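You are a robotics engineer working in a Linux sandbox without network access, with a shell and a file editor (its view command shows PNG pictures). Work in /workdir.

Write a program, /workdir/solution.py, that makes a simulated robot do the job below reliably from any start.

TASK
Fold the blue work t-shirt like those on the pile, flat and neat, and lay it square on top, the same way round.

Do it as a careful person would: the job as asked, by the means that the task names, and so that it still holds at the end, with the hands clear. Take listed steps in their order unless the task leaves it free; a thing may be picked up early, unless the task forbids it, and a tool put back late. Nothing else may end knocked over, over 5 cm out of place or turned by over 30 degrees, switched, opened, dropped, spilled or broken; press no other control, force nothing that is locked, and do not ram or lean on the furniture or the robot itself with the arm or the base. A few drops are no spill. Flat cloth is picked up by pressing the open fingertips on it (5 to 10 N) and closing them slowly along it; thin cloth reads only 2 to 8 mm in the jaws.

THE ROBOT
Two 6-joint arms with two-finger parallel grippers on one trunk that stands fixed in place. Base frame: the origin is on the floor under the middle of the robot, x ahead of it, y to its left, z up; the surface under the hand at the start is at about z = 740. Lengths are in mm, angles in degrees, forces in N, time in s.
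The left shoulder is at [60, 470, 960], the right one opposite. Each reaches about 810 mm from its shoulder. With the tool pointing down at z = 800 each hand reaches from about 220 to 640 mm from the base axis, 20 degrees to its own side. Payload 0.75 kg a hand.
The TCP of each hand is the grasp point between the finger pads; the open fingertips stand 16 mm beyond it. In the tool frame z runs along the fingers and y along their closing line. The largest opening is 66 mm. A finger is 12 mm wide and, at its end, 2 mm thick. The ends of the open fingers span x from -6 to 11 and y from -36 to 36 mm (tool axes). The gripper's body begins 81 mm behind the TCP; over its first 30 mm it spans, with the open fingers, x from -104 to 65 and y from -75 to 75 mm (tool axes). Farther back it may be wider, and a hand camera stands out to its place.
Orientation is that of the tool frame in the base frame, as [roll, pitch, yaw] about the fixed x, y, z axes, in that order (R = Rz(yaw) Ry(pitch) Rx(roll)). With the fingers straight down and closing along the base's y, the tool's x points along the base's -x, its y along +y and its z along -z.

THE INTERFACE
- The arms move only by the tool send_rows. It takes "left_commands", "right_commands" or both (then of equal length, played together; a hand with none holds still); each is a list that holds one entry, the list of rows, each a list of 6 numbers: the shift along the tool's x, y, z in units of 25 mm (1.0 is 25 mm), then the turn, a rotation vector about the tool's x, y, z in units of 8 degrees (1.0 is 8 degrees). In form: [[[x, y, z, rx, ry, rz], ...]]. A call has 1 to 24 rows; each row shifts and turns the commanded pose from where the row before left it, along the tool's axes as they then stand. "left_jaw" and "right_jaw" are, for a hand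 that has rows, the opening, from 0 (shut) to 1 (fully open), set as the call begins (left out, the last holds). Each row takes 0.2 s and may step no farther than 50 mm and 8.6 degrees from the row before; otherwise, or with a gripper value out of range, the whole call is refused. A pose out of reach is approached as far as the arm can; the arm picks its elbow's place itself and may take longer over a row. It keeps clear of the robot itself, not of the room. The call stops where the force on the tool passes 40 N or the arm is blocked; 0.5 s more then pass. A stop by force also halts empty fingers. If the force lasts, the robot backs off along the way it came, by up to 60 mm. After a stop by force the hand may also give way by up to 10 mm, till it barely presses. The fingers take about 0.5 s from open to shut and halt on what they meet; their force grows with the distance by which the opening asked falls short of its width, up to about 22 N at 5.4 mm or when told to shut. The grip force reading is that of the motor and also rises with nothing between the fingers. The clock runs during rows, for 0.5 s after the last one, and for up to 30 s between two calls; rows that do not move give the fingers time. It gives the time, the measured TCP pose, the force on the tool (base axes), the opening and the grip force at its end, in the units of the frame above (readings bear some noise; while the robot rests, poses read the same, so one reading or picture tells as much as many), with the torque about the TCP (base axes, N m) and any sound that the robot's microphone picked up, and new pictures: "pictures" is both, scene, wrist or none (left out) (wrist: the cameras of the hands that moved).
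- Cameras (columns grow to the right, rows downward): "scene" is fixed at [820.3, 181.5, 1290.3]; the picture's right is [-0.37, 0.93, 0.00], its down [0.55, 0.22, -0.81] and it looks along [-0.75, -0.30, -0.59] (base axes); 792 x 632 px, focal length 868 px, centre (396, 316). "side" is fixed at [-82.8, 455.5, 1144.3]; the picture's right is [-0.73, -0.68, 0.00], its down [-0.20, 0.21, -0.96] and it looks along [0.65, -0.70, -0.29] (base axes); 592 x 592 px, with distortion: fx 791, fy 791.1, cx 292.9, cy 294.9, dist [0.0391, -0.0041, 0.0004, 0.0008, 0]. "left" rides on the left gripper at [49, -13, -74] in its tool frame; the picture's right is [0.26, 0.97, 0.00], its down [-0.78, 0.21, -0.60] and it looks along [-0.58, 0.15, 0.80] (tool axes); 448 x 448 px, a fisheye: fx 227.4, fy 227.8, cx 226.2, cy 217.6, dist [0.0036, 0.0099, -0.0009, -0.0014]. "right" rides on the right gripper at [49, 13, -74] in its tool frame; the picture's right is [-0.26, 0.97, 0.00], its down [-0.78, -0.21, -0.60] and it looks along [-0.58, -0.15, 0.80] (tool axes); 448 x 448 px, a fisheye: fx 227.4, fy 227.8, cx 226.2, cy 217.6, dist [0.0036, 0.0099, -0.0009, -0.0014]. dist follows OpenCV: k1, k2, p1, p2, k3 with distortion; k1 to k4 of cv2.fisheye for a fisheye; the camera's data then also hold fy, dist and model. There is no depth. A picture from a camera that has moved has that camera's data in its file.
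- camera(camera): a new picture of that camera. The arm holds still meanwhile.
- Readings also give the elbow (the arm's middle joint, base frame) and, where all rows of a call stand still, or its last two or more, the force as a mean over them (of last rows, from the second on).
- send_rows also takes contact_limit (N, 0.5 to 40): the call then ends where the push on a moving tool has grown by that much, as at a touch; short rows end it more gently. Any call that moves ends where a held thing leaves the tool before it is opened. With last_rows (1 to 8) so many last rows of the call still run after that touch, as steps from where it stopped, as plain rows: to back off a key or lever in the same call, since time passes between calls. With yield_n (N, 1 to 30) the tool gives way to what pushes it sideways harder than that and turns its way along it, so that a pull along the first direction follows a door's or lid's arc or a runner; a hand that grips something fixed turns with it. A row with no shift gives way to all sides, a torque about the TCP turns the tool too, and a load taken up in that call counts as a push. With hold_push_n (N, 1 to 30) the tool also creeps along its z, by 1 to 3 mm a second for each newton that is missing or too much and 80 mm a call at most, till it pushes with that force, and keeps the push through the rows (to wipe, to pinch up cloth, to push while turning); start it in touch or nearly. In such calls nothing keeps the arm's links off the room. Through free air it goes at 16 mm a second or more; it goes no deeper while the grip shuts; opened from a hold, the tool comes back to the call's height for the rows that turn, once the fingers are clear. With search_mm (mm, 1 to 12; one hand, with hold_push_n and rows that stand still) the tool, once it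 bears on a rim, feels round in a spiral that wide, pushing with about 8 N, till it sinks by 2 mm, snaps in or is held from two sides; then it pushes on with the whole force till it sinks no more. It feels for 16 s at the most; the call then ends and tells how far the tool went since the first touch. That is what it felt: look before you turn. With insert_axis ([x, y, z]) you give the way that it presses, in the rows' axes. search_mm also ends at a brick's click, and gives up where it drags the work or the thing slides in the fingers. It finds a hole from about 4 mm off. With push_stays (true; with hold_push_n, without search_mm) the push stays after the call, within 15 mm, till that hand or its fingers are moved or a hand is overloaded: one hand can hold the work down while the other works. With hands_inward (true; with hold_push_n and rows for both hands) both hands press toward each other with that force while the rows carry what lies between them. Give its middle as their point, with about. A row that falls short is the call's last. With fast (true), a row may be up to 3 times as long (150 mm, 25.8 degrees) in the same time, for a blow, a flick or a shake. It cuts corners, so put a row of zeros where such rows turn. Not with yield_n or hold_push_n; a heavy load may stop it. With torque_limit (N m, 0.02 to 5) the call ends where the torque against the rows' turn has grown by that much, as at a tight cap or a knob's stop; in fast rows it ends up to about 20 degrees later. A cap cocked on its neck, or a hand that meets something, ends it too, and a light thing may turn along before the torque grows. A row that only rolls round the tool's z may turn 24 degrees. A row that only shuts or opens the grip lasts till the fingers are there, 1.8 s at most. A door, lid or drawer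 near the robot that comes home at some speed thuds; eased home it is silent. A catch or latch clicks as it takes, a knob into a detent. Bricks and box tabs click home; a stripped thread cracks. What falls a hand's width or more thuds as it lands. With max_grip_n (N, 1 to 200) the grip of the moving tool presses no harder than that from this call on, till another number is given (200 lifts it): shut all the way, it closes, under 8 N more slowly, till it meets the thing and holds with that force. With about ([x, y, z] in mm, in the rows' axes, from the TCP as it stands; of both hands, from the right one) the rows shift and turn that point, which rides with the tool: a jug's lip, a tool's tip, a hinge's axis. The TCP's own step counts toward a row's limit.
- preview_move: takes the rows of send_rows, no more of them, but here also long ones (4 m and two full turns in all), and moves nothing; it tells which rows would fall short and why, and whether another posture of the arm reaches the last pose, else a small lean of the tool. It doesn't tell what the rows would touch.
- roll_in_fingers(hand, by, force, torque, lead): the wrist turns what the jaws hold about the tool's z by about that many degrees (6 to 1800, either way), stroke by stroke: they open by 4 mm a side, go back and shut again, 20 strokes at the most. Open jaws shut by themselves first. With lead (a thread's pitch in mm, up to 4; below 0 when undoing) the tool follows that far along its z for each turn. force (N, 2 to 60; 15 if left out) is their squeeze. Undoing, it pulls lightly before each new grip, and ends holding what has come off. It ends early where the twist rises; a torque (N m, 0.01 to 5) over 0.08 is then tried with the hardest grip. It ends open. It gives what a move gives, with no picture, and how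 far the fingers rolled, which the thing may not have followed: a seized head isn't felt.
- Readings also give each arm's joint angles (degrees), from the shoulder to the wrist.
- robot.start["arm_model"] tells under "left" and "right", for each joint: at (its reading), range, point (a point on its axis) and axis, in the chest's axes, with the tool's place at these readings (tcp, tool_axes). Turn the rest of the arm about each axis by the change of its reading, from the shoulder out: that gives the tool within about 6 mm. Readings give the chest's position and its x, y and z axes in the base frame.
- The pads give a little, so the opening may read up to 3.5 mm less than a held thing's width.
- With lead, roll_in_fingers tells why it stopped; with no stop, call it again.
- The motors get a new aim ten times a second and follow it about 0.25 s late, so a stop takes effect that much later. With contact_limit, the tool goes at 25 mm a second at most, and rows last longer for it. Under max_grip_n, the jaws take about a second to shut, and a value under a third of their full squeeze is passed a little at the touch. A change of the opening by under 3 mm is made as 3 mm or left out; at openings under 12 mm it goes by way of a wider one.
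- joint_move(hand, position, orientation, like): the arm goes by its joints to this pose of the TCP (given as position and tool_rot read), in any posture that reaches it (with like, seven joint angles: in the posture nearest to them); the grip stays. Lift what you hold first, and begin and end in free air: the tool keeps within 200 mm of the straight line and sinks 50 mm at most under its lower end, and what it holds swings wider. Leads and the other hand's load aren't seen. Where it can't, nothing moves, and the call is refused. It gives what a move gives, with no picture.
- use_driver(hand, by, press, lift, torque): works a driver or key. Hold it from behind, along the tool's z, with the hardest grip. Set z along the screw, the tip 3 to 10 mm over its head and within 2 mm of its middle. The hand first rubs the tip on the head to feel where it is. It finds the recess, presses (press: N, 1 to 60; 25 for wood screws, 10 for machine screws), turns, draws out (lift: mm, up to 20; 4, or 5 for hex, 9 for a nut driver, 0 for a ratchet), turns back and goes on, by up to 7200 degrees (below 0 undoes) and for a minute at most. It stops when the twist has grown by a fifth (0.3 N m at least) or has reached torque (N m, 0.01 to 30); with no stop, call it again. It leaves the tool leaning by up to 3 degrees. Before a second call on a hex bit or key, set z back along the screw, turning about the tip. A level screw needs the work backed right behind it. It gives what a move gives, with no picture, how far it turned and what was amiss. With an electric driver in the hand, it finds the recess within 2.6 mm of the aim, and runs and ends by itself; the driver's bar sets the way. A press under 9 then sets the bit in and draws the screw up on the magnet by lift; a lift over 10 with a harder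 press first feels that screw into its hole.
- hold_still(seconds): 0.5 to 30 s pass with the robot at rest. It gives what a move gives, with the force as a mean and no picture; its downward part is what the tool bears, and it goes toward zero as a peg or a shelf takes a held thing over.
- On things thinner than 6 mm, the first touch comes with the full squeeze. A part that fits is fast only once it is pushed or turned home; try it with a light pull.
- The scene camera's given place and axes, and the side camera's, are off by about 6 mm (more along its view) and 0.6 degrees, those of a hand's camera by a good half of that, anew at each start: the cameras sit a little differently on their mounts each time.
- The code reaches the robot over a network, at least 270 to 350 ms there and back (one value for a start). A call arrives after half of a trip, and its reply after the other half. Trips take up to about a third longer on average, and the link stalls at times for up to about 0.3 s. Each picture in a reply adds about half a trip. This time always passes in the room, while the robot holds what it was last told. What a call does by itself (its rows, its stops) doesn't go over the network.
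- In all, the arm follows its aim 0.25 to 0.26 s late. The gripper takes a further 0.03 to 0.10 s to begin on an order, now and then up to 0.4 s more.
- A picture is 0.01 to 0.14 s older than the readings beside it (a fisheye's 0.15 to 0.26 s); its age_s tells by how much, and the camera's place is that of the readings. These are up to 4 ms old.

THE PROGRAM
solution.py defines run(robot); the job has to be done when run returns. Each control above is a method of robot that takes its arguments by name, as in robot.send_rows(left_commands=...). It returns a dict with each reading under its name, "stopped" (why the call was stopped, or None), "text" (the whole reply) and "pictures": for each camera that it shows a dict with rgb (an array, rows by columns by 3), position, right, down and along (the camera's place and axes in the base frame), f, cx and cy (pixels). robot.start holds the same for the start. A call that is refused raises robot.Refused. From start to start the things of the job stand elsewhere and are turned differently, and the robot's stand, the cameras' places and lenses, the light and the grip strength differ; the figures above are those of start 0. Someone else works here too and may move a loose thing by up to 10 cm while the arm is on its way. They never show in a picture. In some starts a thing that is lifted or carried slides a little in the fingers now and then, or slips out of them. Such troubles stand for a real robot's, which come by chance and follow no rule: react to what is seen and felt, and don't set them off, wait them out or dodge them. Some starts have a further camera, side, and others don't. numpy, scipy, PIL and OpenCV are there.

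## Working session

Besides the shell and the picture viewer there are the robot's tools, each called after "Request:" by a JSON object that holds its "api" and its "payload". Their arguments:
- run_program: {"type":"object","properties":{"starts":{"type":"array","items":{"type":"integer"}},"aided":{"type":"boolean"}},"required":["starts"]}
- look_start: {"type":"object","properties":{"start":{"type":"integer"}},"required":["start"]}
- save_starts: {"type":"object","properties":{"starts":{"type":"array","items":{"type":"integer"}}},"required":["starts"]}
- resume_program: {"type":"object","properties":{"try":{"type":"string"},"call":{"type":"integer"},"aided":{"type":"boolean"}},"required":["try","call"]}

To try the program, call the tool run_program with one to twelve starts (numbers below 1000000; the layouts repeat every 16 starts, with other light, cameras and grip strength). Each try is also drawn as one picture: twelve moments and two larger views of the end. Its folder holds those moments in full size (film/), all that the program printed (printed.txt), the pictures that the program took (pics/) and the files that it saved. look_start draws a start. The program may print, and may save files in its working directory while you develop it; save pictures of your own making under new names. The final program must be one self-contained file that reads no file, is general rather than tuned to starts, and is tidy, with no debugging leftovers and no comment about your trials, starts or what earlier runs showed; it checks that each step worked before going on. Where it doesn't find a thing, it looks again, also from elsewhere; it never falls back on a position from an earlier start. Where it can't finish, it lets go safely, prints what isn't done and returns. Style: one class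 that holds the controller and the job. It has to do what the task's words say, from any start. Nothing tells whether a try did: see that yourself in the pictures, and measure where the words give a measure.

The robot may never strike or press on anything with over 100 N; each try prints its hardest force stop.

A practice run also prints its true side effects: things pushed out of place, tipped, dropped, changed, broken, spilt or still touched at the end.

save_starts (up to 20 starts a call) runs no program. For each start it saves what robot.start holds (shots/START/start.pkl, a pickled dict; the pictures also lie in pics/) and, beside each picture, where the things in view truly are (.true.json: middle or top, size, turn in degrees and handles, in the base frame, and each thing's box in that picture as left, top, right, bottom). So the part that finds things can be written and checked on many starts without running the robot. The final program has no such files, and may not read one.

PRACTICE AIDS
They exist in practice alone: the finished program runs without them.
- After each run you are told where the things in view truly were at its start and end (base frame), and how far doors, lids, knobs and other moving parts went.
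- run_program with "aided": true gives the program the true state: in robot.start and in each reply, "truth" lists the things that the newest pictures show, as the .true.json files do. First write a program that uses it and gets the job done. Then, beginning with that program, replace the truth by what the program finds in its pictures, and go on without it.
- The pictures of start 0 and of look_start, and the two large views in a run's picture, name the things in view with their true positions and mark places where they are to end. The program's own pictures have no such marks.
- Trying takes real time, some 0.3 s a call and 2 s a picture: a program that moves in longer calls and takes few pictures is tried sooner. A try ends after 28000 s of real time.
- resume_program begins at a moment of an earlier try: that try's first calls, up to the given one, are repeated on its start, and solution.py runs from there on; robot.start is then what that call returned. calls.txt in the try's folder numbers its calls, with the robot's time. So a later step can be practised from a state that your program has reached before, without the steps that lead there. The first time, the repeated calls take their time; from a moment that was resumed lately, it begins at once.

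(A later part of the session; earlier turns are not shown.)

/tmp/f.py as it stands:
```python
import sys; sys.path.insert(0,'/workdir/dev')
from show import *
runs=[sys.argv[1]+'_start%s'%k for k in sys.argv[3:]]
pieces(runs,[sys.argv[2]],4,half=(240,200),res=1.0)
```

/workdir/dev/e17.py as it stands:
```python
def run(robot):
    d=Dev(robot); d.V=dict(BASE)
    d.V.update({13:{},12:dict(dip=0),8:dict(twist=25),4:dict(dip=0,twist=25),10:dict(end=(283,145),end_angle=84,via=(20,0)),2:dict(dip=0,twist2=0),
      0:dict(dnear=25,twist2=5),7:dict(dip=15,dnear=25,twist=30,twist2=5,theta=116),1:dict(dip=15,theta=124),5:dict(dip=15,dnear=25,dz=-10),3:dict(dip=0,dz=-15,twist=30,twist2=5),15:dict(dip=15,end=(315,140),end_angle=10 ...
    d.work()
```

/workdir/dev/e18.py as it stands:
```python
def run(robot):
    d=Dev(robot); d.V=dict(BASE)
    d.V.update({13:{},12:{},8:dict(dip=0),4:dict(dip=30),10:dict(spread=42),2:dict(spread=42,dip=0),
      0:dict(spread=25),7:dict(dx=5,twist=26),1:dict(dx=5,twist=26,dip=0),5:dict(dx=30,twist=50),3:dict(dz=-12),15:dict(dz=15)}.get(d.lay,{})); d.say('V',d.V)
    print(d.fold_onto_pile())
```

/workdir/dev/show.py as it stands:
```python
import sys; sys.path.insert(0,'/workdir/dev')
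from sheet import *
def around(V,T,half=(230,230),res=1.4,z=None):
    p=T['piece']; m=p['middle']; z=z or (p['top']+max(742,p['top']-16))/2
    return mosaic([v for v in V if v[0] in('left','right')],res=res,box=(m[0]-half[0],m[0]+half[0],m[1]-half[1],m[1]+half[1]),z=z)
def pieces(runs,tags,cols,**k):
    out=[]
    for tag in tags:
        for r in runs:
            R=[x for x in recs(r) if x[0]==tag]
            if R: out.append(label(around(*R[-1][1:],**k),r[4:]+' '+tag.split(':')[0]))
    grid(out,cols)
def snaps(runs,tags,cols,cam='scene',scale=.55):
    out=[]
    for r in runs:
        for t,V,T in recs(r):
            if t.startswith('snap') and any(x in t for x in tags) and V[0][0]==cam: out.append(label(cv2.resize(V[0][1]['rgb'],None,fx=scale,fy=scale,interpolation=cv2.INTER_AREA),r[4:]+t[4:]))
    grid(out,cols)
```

```bash
cd /workdir && python3 /tmp/f.py 026 "check_fold:folded shirt" 13 12 8 4 10 2 0 7 1 5 3 15; python3 dev/tab3.py 026 13 12 8 4 10 2 0 7 1 5 3 15; grep "NOTE checked\|NOTE unmoved" runs/026_start*/log.txt
```

```text
== 13 
   H own(rel print) [ 142. -251.] [129. 208.] [ 97. 228.] [ 110. -268.] neck [198.   2.] top 774.0
  check_fold BL TL TR BR [-179. -144.] [ 158. -137.] [143. 133.] [-184.  115.] hem [121. -37.] [96. 37.] neck [163.  -1.] 824 None None
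== 12 
   H own(rel print) [ 156. -235.] [132. 256.] [ 87. 233.] [  54. -311.] neck [198.  10.] top 773.0
  check_fold BL TL TR BR [-174. -136.] [ 149. -129.] [120. 148.] [-200.   96.] hem [124. -48.] [98. 43.] neck [165.  12.] 817 None None
== 8 
   H own(rel print) [ 163. -224.] [144. 250.] [ 81. 238.] [  59. -316.] neck [191.   6.] top 767.0
  check_fold BL TL TR BR [-171. -143.] [ 143. -144.] [130. 136.] [-196.   90.] hem [129. -47.] [96. 15.] neck [156.   4.] 818 None None
== 4 
   H own(rel print) [ 159. -246.] [140. 239.] [ 83. 219.] [  55. -314.] neck [191.   3.] top 773.0
  check_fold BL TL TR BR [-162. -144.] [ 149. -155.] [155. 140.] [-147.  113.] hem [134. -53.] [124.  40.] neck [170.  -1.] 827 None None
== 10 
   H own(rel print) [ 149. -238.] [123. 233.] [ 78. 217.] [  45. -312.] neck [193.   1.] top 768.0
  check_fold BL TL TR BR [-182. -139.] [ 152. -132.] [153. 129.] [-179.   96.] hem [119. -48.] [108.   5.] neck [163.  -1.] 817 None None
== 2 
   H own(rel print) [ 167. -244.] [150. 231.] [102. 217.] [  44. -315.] neck [199.  -6.] top 768.0
  check_fold BL TL TR BR [-168. -144.] [ 148. -144.] [141. 138.] [-161.  119.] hem [135. -50.] [105.  18.] neck [156.   3.] 822 None None
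== 0 
   H own(rel print) [ 156. -244.] [122. 224.] [ 90. 227.] [  54. -313.] neck [192.   6.] top 772.0
  check_fold BL TL TR BR [-175. -144.] [ 152. -146.] [150. 137.] [-186.   92.] hem [128. -60.] [104.  19.] neck [164.   1.] 818 None None
== 7 
   H own(rel print) [ 173. -232.] [128. 225.] [ 53. 251.] [  53. -320.] neck [189.   5.] top 768.0
  check_fold BL TL TR BR [-179. -138.] [ 140. -136.] [122. 155.] [-198.   82.] hem [135. -47.] [117.  29.] neck [151.  13.] 815 None None
== 1 
   H own(rel print) [ 166. -234.] [105. 233.] [ 90. 214.] [  77. -294.] neck [192.  -7.] top 769.0
  check_fold BL TL TR BR [-180. -134.] [ 143. -135.] [126. 140.] [-197.   86.] hem [131. -60.] [84.  8.] neck [151.  13.] 820 None None
== 5 
   H own(rel print) [ 160. -230.] [128. 248.] [ 88. 250.] [  35. -302.] neck [186.   5.] top 772.0
  check_fold BL TL TR BR [-176. -137.] [ 142. -143.] [129. 156.] [-196.  112.] hem [129. -58.] [86. 27.] neck [157.   4.] 819 None None
== 3 
   H own(rel print) [ 155. -250.] [134. 189.] [ 83. 231.] [  40. -315.] neck [188.   5.] top 768.0
  check_fold BL TL TR BR [-169. -135.] [ 150. -147.] [150. 144.] [-183.   72.] hem [135. -32.] [107.  26.] neck [167.  -2.] 820 None None
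== 15 
   H own(rel print) [ 166. -236.] [139. 234.] [104. 210.] [  53. -300.] neck [178.   2.] top 776.0
  check_fold BL TL TR BR [-171. -132.] [ 146. -143.] [140. 138.] [-186.  112.] hem [141. -62.] [112.  33.] neck [158.   6.] 815 None None
runs/026_start0/log.txt:NOTE unmoved {'shifts': [np.float64(0.5512735164208002)]}
runs/026_start0/log.txt:NOTE unmoved {'shifts': []}
runs/026_start0/log.txt:NOTE unmoved {'shifts': [np.float64(1.0964700735405568)]}
runs/026_start0/log.txt:NOTE checked {'beyond': array([ 5.6, 24.1,  4.4, -5.3]), 'offset': array([  7.8, -13. ]), 'turn': np.float64(-1.7)}
runs/026_start1/log.txt:NOTE unmoved {'shifts': [np.float64(1.0494601015545546)]}
runs/026_start1/log.txt:NOTE unmoved {'shifts': []}
runs/026_start1/log.txt:NOTE unmoved {'shifts': []}
runs/026_start1/log.txt:NOTE checked {'beyond': array([ 21.3,   8.7, -12.7,   1.2]), 'offset': array([-10. ,  -5.7]), 'turn': np.float64(-2.8)}
runs/026_start10/log.txt:NOTE unmoved {'shifts': [np.float64(1.2466419441094299)]}
runs/026_start10/log.txt:NOTE unmoved {'shifts': []}
runs/026_start10/log.txt:NOTE unmoved {'shifts': [np.float64(1.6319786316936042)]}
runs/026_start10/log.txt:NOTE checked {'beyond': array([ 2.7, 10. ,  2.8,  6.3]), 'offset': array([10.5, -8.6]), 'turn': np.float64(2.0)}
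runs/026_start12/log.txt:NOTE unmoved {'shifts': [np.float64(0.2923012144522997)]}
runs/026_start12/log.txt:NOTE unmoved {'shifts': []}
runs/026_start12/log.txt:NOTE unmoved {'shifts': [np.float64(3.6690031849961264)]}
runs/026_start12/log.txt:NOTE checked {'beyond': array([20.3, 17.6,  1.8, 13.6]), 'offset': array([-5. , -6.5]), 'turn': np.float64(-1.4)}
runs/026_start13/log.txt:NOTE unmoved {'shifts': []}
runs/026_start13/log.txt:NOTE unmoved {'shifts': [np.float64(0.761712052925954)]}
runs/026_start13/log.txt:NOTE checked {'beyond': array([ 3.3, 13.2,  2. ,  2.1]), 'offset': array([  6.3, -17.9]), 'turn': np.float64(-1.6)}
runs/026_start15/log.txt:NOTE unmoved {'shifts': [np.float64(1.3164018424790955)]}
runs/026_start15/log.txt:NOTE unmoved {'shifts': []}
runs/026_start15/log.txt:NOTE unmoved {'shifts': [np.float64(1.4968753307023053)]}
runs/026_start15/log.txt:NOTE checked {'beyond': array([-1.2, 14.7, -6.1, 12.7]), 'offset': array([ 1.9, -9.5]), 'turn': np.float64(-0.2)}
runs/026_start2/log.txt:NOTE unmoved {'shifts': [np.float64(1.3673053111475888)]}
runs/026_start2/log.txt:NOTE unmoved {'shifts': []}
runs/026_start2/log.txt:NOTE unmoved {'shifts': [np.float64(2.819783603993739)]}
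runs/026_start2/log.txt:NOTE checked {'beyond': array([-1. , 13.5, -5.1,  0.4]), 'offset': array([  2.6, -11.1]), 'turn': np.float64(-1.6)}
runs/026_start3/log.txt:NOTE unmoved {'shifts': [np.float64(1.8579893471985756)]}
runs/026_start3/log.txt:NOTE unmoved {'shifts': []}
runs/026_start3/log.txt:NOTE unmoved {'shifts': [np.float64(1.9046393325250224)]}
runs/026_start3/log.txt:NOTE checked {'beyond': array([ 0.5, 17.2,  3.4, -2.6]), 'offset': array([  8. , -13.5]), 'turn': np.float64(0.4)}
runs/026_start4/log.txt:NOTE unmoved {'shifts': [np.float64(0.8340043478772562)]}
runs/026_start4/log.txt:NOTE unmoved {'shifts': []}
runs/026_start4/log.txt:NOTE unmoved {'shifts': [np.float64(1.3150057472754124)]}
runs/026_start4/log.txt:NOTE checked {'beyond': array([-4.3, 26.6,  5.7,  1.3]), 'offset': array([ 14.9, -13.1]), 'turn': np.float64(2.7)}
runs/026_start5/log.txt:NOTE unmoved {'shifts': [np.float64(1.939853416704005)]}
runs/026_start5/log.txt:NOTE unmoved {'shifts': []}
runs/026_start5/log.txt:NOTE unmoved {'shifts': [np.float64(1.8987608616359757)]}
runs/026_start5/log.txt:NOTE checked {'beyond': array([14.2, 10.1, -7.3, 11. ]), 'offset': array([ -2.3, -14.1]), 'turn': np.float64(-0.4)}
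runs/026_start7/log.txt:NOTE unmoved {'shifts': [np.float64(1.0024321012381707)]}
runs/026_start7/log.txt:NOTE unmoved {'shifts': []}
runs/026_start7/log.txt:NOTE unmoved {'shifts': [np.float64(0.7202366521166583)]}
runs/026_start7/log.txt:NOTE checked {'beyond': array([ 12.9,  11.8, -11.5,  16.5]), 'offset': array([-9.2, -3. ]), 'turn': np.float64(-0.2)}
runs/026_start8/log.txt:NOTE unmoved {'shifts': [np.float64(1.5055003126009945)]}
runs/026_start8/log.txt:NOTE unmoved {'shifts': []}
runs/026_start8/log.txt:NOTE unmoved {'shifts': [np.float64(0.8608481002360207)]}
runs/026_start8/log.txt:NOTE checked {'beyond': array([19.2, 12.9, -9.2,  1.2]), 'offset': array([ -3.2, -15.2]), 'turn': np.float64(-1.4)}
```

```bash
cd /workdir && wc -l dev/core.py dev/see.py dev/job.py dev/devx.py dev/e17.py dev/e18.py && cat dev/job.py
```

```text
  415 dev/core.py
  134 dev/see.py
  364 dev/job.py
   63 dev/devx.py
    5 dev/e17.py
    5 dev/e18.py
  986 total
    # ---- looking

    def eye_pose(self, hand, xy, yaw):
        """A pose whose camera has a clear view of the table around this point."""
        out = bearing(lifted(xy, 0) - self.shoulder[hand])
        for lean in range(0, 60, 2):
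            axes = tool_axes(yaw, lean, out)
            tip = lifted(xy, CLOTH) - 390 * axes[:, 2]
            if self.reachable(hand, tip, axes):
                break
        return tip, axes

    def look(self, poses):
        self.move(poses, hold=2, jaw=1.0, pictures="wrist")
        return self.views()

    def look_down(self, places, yaws=(0, 65)):
        if self.goal[next(iter(places))][1][1, 1] < 0.8:
            yaws = yaws[::-1]
        return [view for yaw in yaws for view in self.look(
            {hand: self.eye_pose(hand, xy, -SIDE[hand] * yaw) for hand, xy in places.items()})]

    def find(self, name, places, near, height, doubt=3, radius=265, without=None, views=()):
        """Measures the garment near the given point, looking from elsewhere until it shows."""
        views = list(views)
        for shift, yaws in (((0, 0), (0, 65)), ((-60, 90), (30, -25)), ((60, -90), (50, -10))):
            if places:
                views += self.look_down({hand: np.add(xy, shift) for hand, xy in places.items()}, yaws)
            marks = [p for p in self.prints(views, height, doubt) if np.linalg.norm(p[:2] - near) < 220]
            if marks:
                piece = self.piece_at(views, min(marks, key=lambda p: np.linalg.norm(p[:2] - near)), radius, without)
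                if piece:
                    piece.views = views
                    return piece
        raise Unfinished(f"I can't make out the {name}")

    def find_folded(self, name, middle, height, hands=HANDS, **options):
        hand = "left" if middle[1] > 0 and "left" in hands else "right"
        return self.find(name, {hand: middle}, middle, height, **options)

    def find_shirt(self, mark):
        """The open or halved shirt, whose print is near this point."""
        places = {"left": mark + [0, 40], "right": mark - [0, 260]}
        shirt = self.find("shirt", places, mark, CLOTH + 3, radius=620, without=self.pile)
        return shirt if shirt.length > 520 else self.by_collar(shirt)

    def survey(self):
        """Finds the shirt and the pile, and learns the arms' and cameras' errors from the pictures."""
        views = self.views()
        for x, y, z, yaw, lean in ((380, 230, 1090, 0, -8), (500, 200, 980, 45, 10), (380, 250, 920, 75, 0),
                                   (560, 230, 920, -10, 15), (440, 450, 1110, 0, 0)):
            views += self.look({h: (np.array([x, SIDE[h] * y - 30, z]), tool_axes(-SIDE[h] * yaw, lean)) for h in HANDS})
        for x, y in ((400, 330), (560, 560), (330, 620), (None, None)):
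            marks = sorted(self.prints(views, TABLE + 20, 10), key=lambda p: abs(p[1]))
            if len(marks) >= 2:
                break
            if x is None:
                raise Unfinished("I can't find both the shirt and the pile")
            views += self.look_down({hand: (x, SIDE[hand] * y) for hand in HANDS})
        shirt, pile = marks[0][:2], marks[1][:2]
        way, apart = unit(shirt - pile), np.linalg.norm(shirt - pile)
        self.calibrate(views, lambda xy: np.abs((xy - pile) @ way - (apart + 460) / 2) < (apart + 140) / 2)
        self.pile = self.topmost = self.find_folded("pile", pile, TABLE + 30, doubt=20, views=views)
        return self.find("shirt", None, shirt, CLOTH, radius=620, without=self.pile, views=views)

    # ---- handling cloth

    def pinch(self, spots, yaw, surface=CLOTH, leans=(0,), thickness=THINNEST, mark=None):
        """Presses the open fingertips on the cloth at these spots and closes them, if the print is still at its mark."""
        hands, drift = list(spots), {hand: 0.0 for hand in spots}

        def over(height):
            return {h: (poses[h][0] + UP * (self.level[h] + rim[h] + height) - drift[h], poses[h][1]) for h in hands}

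        if mark is not None:
            self.check_unmoved(spots, yaw / 2, mark)
        for lean in leans:
            poses = {hand: self.pinch_pose(hand, spots[hand], yaw, surface, lean) for hand in hands}
            if all(poses.values()):
                rim = {hand: 8.5 * abs(axes[2, 0]) for hand, (_, axes) in poses.items()}
                if self.is_clear(over(80), over(-14)):
                    break
        else:
            raise Unfinished("the shirt lies out of reach")
        self.move(over(80), jaw=1.0)
        for push, least in ((8, thickness), (10, thickness), (12, THINNEST)):
            self.descend(over(26), jaw=1.0)
            drift = {h: (self.tip_pose(h)[0] - self.goal[h][0]) * [1, 1, 0] for h in poses}
            self.move(over(-4), step=14)
            for _ in range(3):
                lack = {h: np.clip((push - self.reading[h + "_wrist_force"][2]) / 1.2, 0, 5) for h in hands}
                if max(lack.values()) < 1.2:
                    break
                self.move({h: (self.goal[h][0] - UP * lack[h], self.goal[h][1]) for h in hands})
            if surface == CLOTH:
                self.level.update({h: np.clip(self.tip_pose(h)[0][2] - rim[h] - CLOTH, -8, 8) for h in hands})
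            self.move(self.shifted(hands, 0), hold=1, jaw=0, max_grip_n=GRIP)
            for hand in hands:
                self.goal[hand] = lifted(self.goal[hand][0] + drift[hand], surface), self.goal[hand][1]
            hands = [hand for hand in hands if not self.holds(hand, least)]
            if not hands:
                return
            self.move(self.shifted(hands, -2 * UP), jaw=1.0)
            self.move(over(45))
        raise Missed("the fingers don't catch the cloth")

    def check_unmoved(self, spots, yaw, mark):
        """Looks from just above the spots whether the print is still at its mark."""
        back = min(0, max((mark - spot) @ heading(yaw) for spot in spots.values())) * heading(yaw)
        views = self.look({hand: (lifted(spot + back, CLOTH + 200), tool_axes(yaw)) for hand, spot in spots.items()})
        shifts = [np.linalg.norm(p[:2] - mark) for p in self.prints(views, CLOTH + 3, 3)]
        self.note("unmoved", shifts=shifts, snap=False)
        if shifts and 25 < min(shifts) < 160:
            raise Missed("the shirt keeps being moved")

    def holds(self, hand, least=THINNEST):
        return least < self.reading[hand + "_gripper_width"] < 15

    def carry(self, legs, step, failure=Unfinished):
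        if not self.move(*legs, step=step):
            raise failure("the arms were stopped while they carried the shirt")
        if not all(self.holds(hand) for hand in legs[0]):
            raise failure("the shirt slipped from the fingers")

    def release(self, hands, away=(0, 0), opening=0.3):
        away = lifted(away, 0)
        self.move(self.shifted(hands, 0), jaw=opening)
        self.move(self.shifted(hands, 8 * away + 10 * UP), self.shifted(hands, 12 * away + 70 * UP), step=25)

    def let_go(self):
        """Lowers whatever the hands still hold, opens them and lifts them clear."""
        holding = [hand for hand in HANDS if self.holds(hand)]
        if holding:
            self.move({h: (self.goal[h][0] - UP * max(self.goal[h][0][2] - TABLE - 90, 0), self.goal[h][1]) for h in holding})
            self.release(holding)
        self.move({h: (self.goal[h][0] + UP * max(TABLE + 150 - self.goal[h][0][2], 0), self.goal[h][1]) for h in HANDS}, jaw=1.0)

    def rest(self, hands=HANDS):
        self.move({hand: self.rest_pose(hand) for hand in hands})

    @staticmethod
    def rest_pose(hand):
        return np.array([380.0, 380.0 * SIDE[hand], 1080.0]), tool_axes()

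    # ---- sliding the pile

    def push_pile(self, middle, angle, hands):
        """Pushes the pile by one side along a bend toward this place, and returns how far it should have gone.

        A push ends early where the bend changes, the arm's reach ends, or the place is near enough for a last look.
        """
        pile = self.pile
        way = middle - pile.middle
        side = 90 * np.sign(way @ heading(angle + 90))
        length = np.linalg.norm(way)
        askew = (bearing(way) - pile.angle - side + 180) % 360 - 180
        last_turn = np.clip(angle - pile.angle, -BEND * length, BEND * length)
        bow = np.clip(6 * askew - 3 * last_turn, abs(last_turn) - BEND * length, BEND * length - abs(last_turn))
        shares = np.linspace(0, 1, int(length / 16) + 2)
        facings = pile.angle + side + last_turn * shares + bow * shares * (1 - shares)
        levers = FRICTION_RADIUS ** 2 * np.radians(last_turn + bow * (1 - 2 * shares)) / length
        track = np.vstack([[0, 0], np.cumsum(heading((facings[1:] + facings[:-1]) / 2).T, 0)])
        track = pile.middle + track * (way @ heading(angle + side)) / (track[-1] @ heading(angle + side))
        count = np.sum((np.abs(levers - levers[0]) < 50) & ((length < 250) | (length * (1 - shares) > 130)))
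        count = max(count, min(len(track), 7))
        lever = levers[:count].mean()

        def pose(hand, i, back=0.0, height=0.0):
            tip = track[i] - (pile.width / 2 + 6 + back) * heading(facings[i]) + lever * heading(facings[i] - 90)
            return lifted(tip, TABLE + 13 + self.level[hand] + height), tool_axes(facings[i], self.V["plean"], facings[i])

        def strain(hand, i, back=0.0):
            return self.limits(hand, *self.motor_pose(hand, *pose(hand, i, back)))[0]

        def pushing(i, back=0.0):
            """Joint friction leaves an arm that draws in lower than one that reaches out."""
            reach = [np.linalg.norm(pose(hand, i, b)[0] - self.shoulder[hand]) for b in (40, 0)]
            return pose(hand, i, back, self.V["ff"] * np.clip((reach[0] - reach[1]) / 8, 0, 1))

        hand = min(hands, key=lambda h: max(strain(h, 0, 28), strain(h, min(5, count - 1))))
        last = max(i for i in range(count) if i == 0 or strain(hand, i) < 25)
        self.move({h: pose(h, 0, 28, 130) if h == hand else self.rest_pose(h) for h in hands}, jaw=1.0)
        self.descend({hand: pose(hand, 0, 28)}, step=30)
        self.follow({hand: [pushing(0, 14)] + [pushing(i) for i in range(last + 1)]}, hold=1)
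        away = -lifted(heading(facings[last]), 0)
        self.move(self.shifted([hand], 30 * away + 8 * UP), self.shifted([hand], 45 * away + 130 * UP), step=30)
        self.note("pushed", snap=False, hand=hand, last=(last, len(track)), lever=round(lever), bow=round(bow / 4), expect=track[last], angle=round(facings[last] - side, 1))
        return track[last] - pile.middle

    def find_pile(self, shift, hands):
        """Follows the pile by the print on its top."""
        seen = self.find_folded("pile", self.topmost.mark + shift, self.topmost.top, hands)
        self.pile, self.topmost = self.carried_with(self.pile, self.topmost, seen), seen
        self.note("pile", snap=False, middle=self.pile.middle, angle=round(self.pile.angle, 1))

    def slide_pile(self, middle, angle, hands):
        way = np.sign(middle[1] - self.pile.middle[1])
        for _ in range(6):
            if (middle[1] - self.pile.middle[1]) * way < 10:
                break
            self.find_pile(self.push_pile(middle, angle, hands), hands)
        if np.linalg.norm(middle - self.pile.middle) > 45:
            raise Unfinished("the pile doesn't slide to its place")

    # ---- the steps of the job

    def draw_within_reach(self, shirt):
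        """Draws the open shirt along by its neck until both hands can take it by the waist."""
        shift = self.V["shift_y"] - self.spot(shirt, self.pile.low, 0)[1]
        if shift < 25:
            return shirt
        self.rest(["right"])
        self.pinch({"left": self.spot(shirt, self.V["neck"], 0)}, shirt.angle - 90 + self.V["neck_yaw"], mark=shirt.mark)
        end = np.array([self.V["shift_x"], shift - self.V["gain"], self.level["left"]])
        self.carry([self.shifted(["left"], s) for s in (22 * UP, end + 22 * UP, end)], 25, Missed)
        self.release(["left"], opening=1.0)
        return self.find_shirt(shirt.mark + [0, shift])

    def fold_across(self, shirt):
        """Hangs the shirt by its waist and lays it down aslant, where both arms reach, with the hem half underneath."""
        V = self.V
        line = self.pile.low - V["fold"]
        seams = self.extent(shirt, 1, line - 40, line + 40) + (V["near_in"], -V["far_in"])
        hem = [self.extent(shirt, 0, right - 25, right + 25)[0] for right in (-150, 0, 110)]
        spots = {"right": self.spot(shirt, line + hem[0] - hem[1], seams[0]),
                 "left": self.spot(shirt, line + hem[2] - hem[1], seams[1])}
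        self.note("spots", hem=hem, seam=seams, spots=spots, snap=False)
        self.pinch(spots, shirt.angle - 90, leans=(10, 0), mark=shirt.mark)
        grips = {hand: turn(UP, -shirt.angle) @ self.goal[hand][1] for hand in HANDS}
        span, hang = V["width"] - V["near_in"] - V["far_in"], self.pile.length - 10
        taken, start, slant = np.array([FRONT, spots["right"][1]]), np.array(V["R0"], float), V["theta"]

        def held(near, angle, height, slack=0):
            tips = {"right": near, "left": near + (span - slack) * heading(angle - 90)}
            return {h: self.pitched(h, lifted(tips[h], CLOTH + height + self.level[h]), turn(UP, angle) @ grips[h], angle - 90, 45)
                    for h in HANDS}

        def laying(way, height):
            return held(start - way * heading(slant), slant, height)

        self.carry([self.shifted(HANDS, 40 * UP)], 30, Missed)
        self.carry([held(taken + [0, 20], 90, 110, 50), held(taken + [0, 40], 90, hang - 40, 20),
                    held((taken + start) / 2 + 20, (90 + slant) / 2, hang + 30), laying(0, hang + 28)], 30)
        way = hang + V["drag"]
        self.carry([laying(8, hang - 15), laying(way - V["late"], 45), laying(way, 16)], 24)
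        self.release(HANDS, -heading(slant))
        shirt = self.find_shirt(start - (way - 140) * heading(slant) + span / 2 * heading(slant - 90))
        if abs(shirt.length - self.pile.length) > 45:
            raise Unfinished("the cross fold hasn't come out")
        return shirt

    def take_by_side(self, shirt):
        """Pinches the halved shirt at both ends of the line of its near side fold."""
        line = -self.pile.width / 2 + self.V["line"]
        low = self.extent(shirt, 0, line - 10, line + 40)[0]
        span = max(shirt.high - self.V["shoulder"] - low - 22, 236)
        spots = {"right": self.spot(shirt, low + 22, line), "left": self.spot(shirt, low + 22 + span, line)}
        self.pinch(spots, shirt.angle, CLOTH + 3, leans=(25, 17, 9), thickness=4.5, mark=shirt.mark)
        hold = SimpleNamespace(start=spots["right"], angle=shirt.angle, span=span, middle=(shirt.high - low) / 2 - 22,
                               axes={hand: turn(UP, -shirt.angle) @ self.goal[hand][1] for hand in HANDS})
        self.carry([self.held(hold, hold.start, hold.angle, CLOTH + 25)], 24, Missed)
        return hold

    def held(self, hold, start, angle, height):
        """Both hands' poses with the held line at this height, running from this point toward this bearing."""
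        tips = {"right": start, "left": start + hold.span * heading(angle)}
        return {h: (lifted(tips[h], height + self.level[h]), turn(UP, angle) @ hold.axes[h]) for h in HANDS}

    def draw_aside(self, hold):
        """Draws the shirt to the left, out of the pile's way; the right hand lets go and the left one keeps its hold."""
        hold.start, hold.angle = np.array(self.V["end"], float), self.V["end_angle"]
        self.carry([self.held(hold, hold.start + self.V["via"], hold.angle, CLOTH + 25),
                    self.held(hold, hold.start, hold.angle, CLOTH + 14)], 24)
        self.move(self.shifted(["right"], -14 * UP), hold=1)
        self.move(self.shifted(["right"], lifted(self.V["spread"] * heading(hold.angle + 90), 0)), step=14, hold=1, jaw=1.0)
        hold.left_at = self.tip_pose("right")[0][:2]
        self.move(self.shifted(["right"], 80 * UP), step=25)

    def fold_sides(self, hold):
        """Hangs the halved shirt by one fold line and lays it on the pile so that both sides end underneath."""
        self.pinch({"right": hold.left_at}, hold.angle, CLOTH + 3, leans=(25, 17, 9), thickness=4.5)
        hold.axes["right"] = turn(UP, -hold.angle) @ self.goal["right"][1]
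        hold.span += self.V["taut"]
        pile = self.pile
        up = (pile.low + pile.high) / 2 - hold.middle + self.V["dup"]

        def held(start, angle, height):
            return {h: self.pitched(h, *pose, angle) for h, pose in self.held(hold, start, angle, height).items()}

        def above(right, height, twist):
            """The held line over the pile; the twist sets its collar end so much farther left."""
            return held(self.spot(pile, up, right), pile.angle + bearing((hold.span, twist)), pile.top + 8 + height)

        near, far, wide = pile.sides[0] + self.V["dnear"], pile.sides[1] + self.V["dx"], pile.width + self.V["dz"]
        tw, tw2, dip = self.V["twist"], self.V["twist2"], self.V["dip"]
        self.carry([held(hold.start - [10, 0], hold.angle, CLOTH + 70),
                    held(hold.start - [15, 20], hold.angle - 5, CLOTH + 330),
                    held(hold.start - [30, 60], (hold.angle + pile.angle) / 2, CLOTH + 500),
                    above(far - 210, wide + 205, tw2)], 32)
        self.carry([above(far - 184, wide + 175, tw2), above(far, wide, tw), above(far, wide - dip, tw)], 22)
        self.carry([above(far - 110, wide - 110 - dip / 3, (tw + tw2) / 2), above(near + 30, 42, tw2), above(near, 18, tw2)], 22)
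        self.release(HANDS, -pile.right)
        self.move(self.shifted(["left"], 80 * UP), {"left": self.rest_pose("left")})

    def pat_flat(self):
        """Presses the side folds down with the open fingertips."""
        pile, legs = self.pile, []
        left, right = pile.sides + (35, -35)
        for up, across in ((pile.low + 65, left), (pile.low + 65, right), (pile.low + 160, right), (pile.low + 255, right)):
            tip = self.spot(pile, up, across)
            axes = tool_axes(90, 12, bearing(lifted(tip, 0) - self.shoulder["right"]))
            legs += [{"right": (lifted(tip, pile.top + self.level["right"] + height), axes)} for height in (95, 30, 8, 8, 95)]
        self.move(*legs, step=30, jaw=1.0)

    def check_fold(self):
        """Measures the folded shirt against the pile beneath it, and returns what is amiss."""
        pile = self.pile
        shirt = self.topmost = self.find_folded("folded shirt", pile.mark, pile.top + 22, doubt=8)
        outline = (shirt.area - pile.mark) @ np.array([pile.up, pile.right]).T
        beyond = np.r_[[pile.low, pile.sides[0]] - outline.min(0), outline.max(0) - [pile.high, pile.sides[1]]]
        offset = (shirt.mark - pile.mark) @ np.array([pile.up, pile.right]).T
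        self.note("checked", snap=False, beyond=beyond, offset=offset, turn=round(shirt.tri - pile.angle, 1))
        return [fault for fault, found in (
            ("the shirt sticks out past the pile", beyond.max() > 25),
            ("the shirt doesn't lie square on the pile", np.abs(offset).max() > 25 or abs(shirt.tri - pile.angle) > 10)) if found]

    def surely(self, step, shirt):
        """Does a step, and begins it anew from a fresh look where the shirt has moved or escapes the fingers."""
        for _ in range(2):
            try:
                return step(shirt)
            except Missed:
                self.let_go()
                shirt = self.find_shirt(shirt.mark)
        return step(shirt)

    def fold_onto_pile(self):
        shirt = self.surely(self.draw_within_reach, self.survey())
        shirt = self.surely(self.fold_across, shirt)
        hold = self.surely(self.take_by_side, shirt)
        self.draw_aside(hold)
        self.find_pile(0, ["right"])
        self.home = self.pile
        self.slide_pile(np.array([self.V["pile_x"], hold.start[1] - self.V["gap"]]), 0.0, ["right"])
        self.fold_sides(hold)
        if self.V["peek"]: self.find_folded("unpatted shirt", self.pile.mark, self.pile.top + 22, doubt=8)
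        self.pat_flat()
        return self.check_fold()

    def put_pile_back(self):
        if self.home is not None:
            self.slide_pile(self.home.middle, self.home.angle, HANDS)
        self.rest()

    def work(self):
        faults = []
        for part in (self.fold_onto_pile, self.put_pile_back):
            try:
                faults += part() or []
            except (Unfinished, self.robot.Refused) as error:
                faults.append(str(error))
                self.let_go()
                self.rest()
        print("Not done: " + "; ".join(faults) if faults else "The shirt lies folded on the pile.")
```

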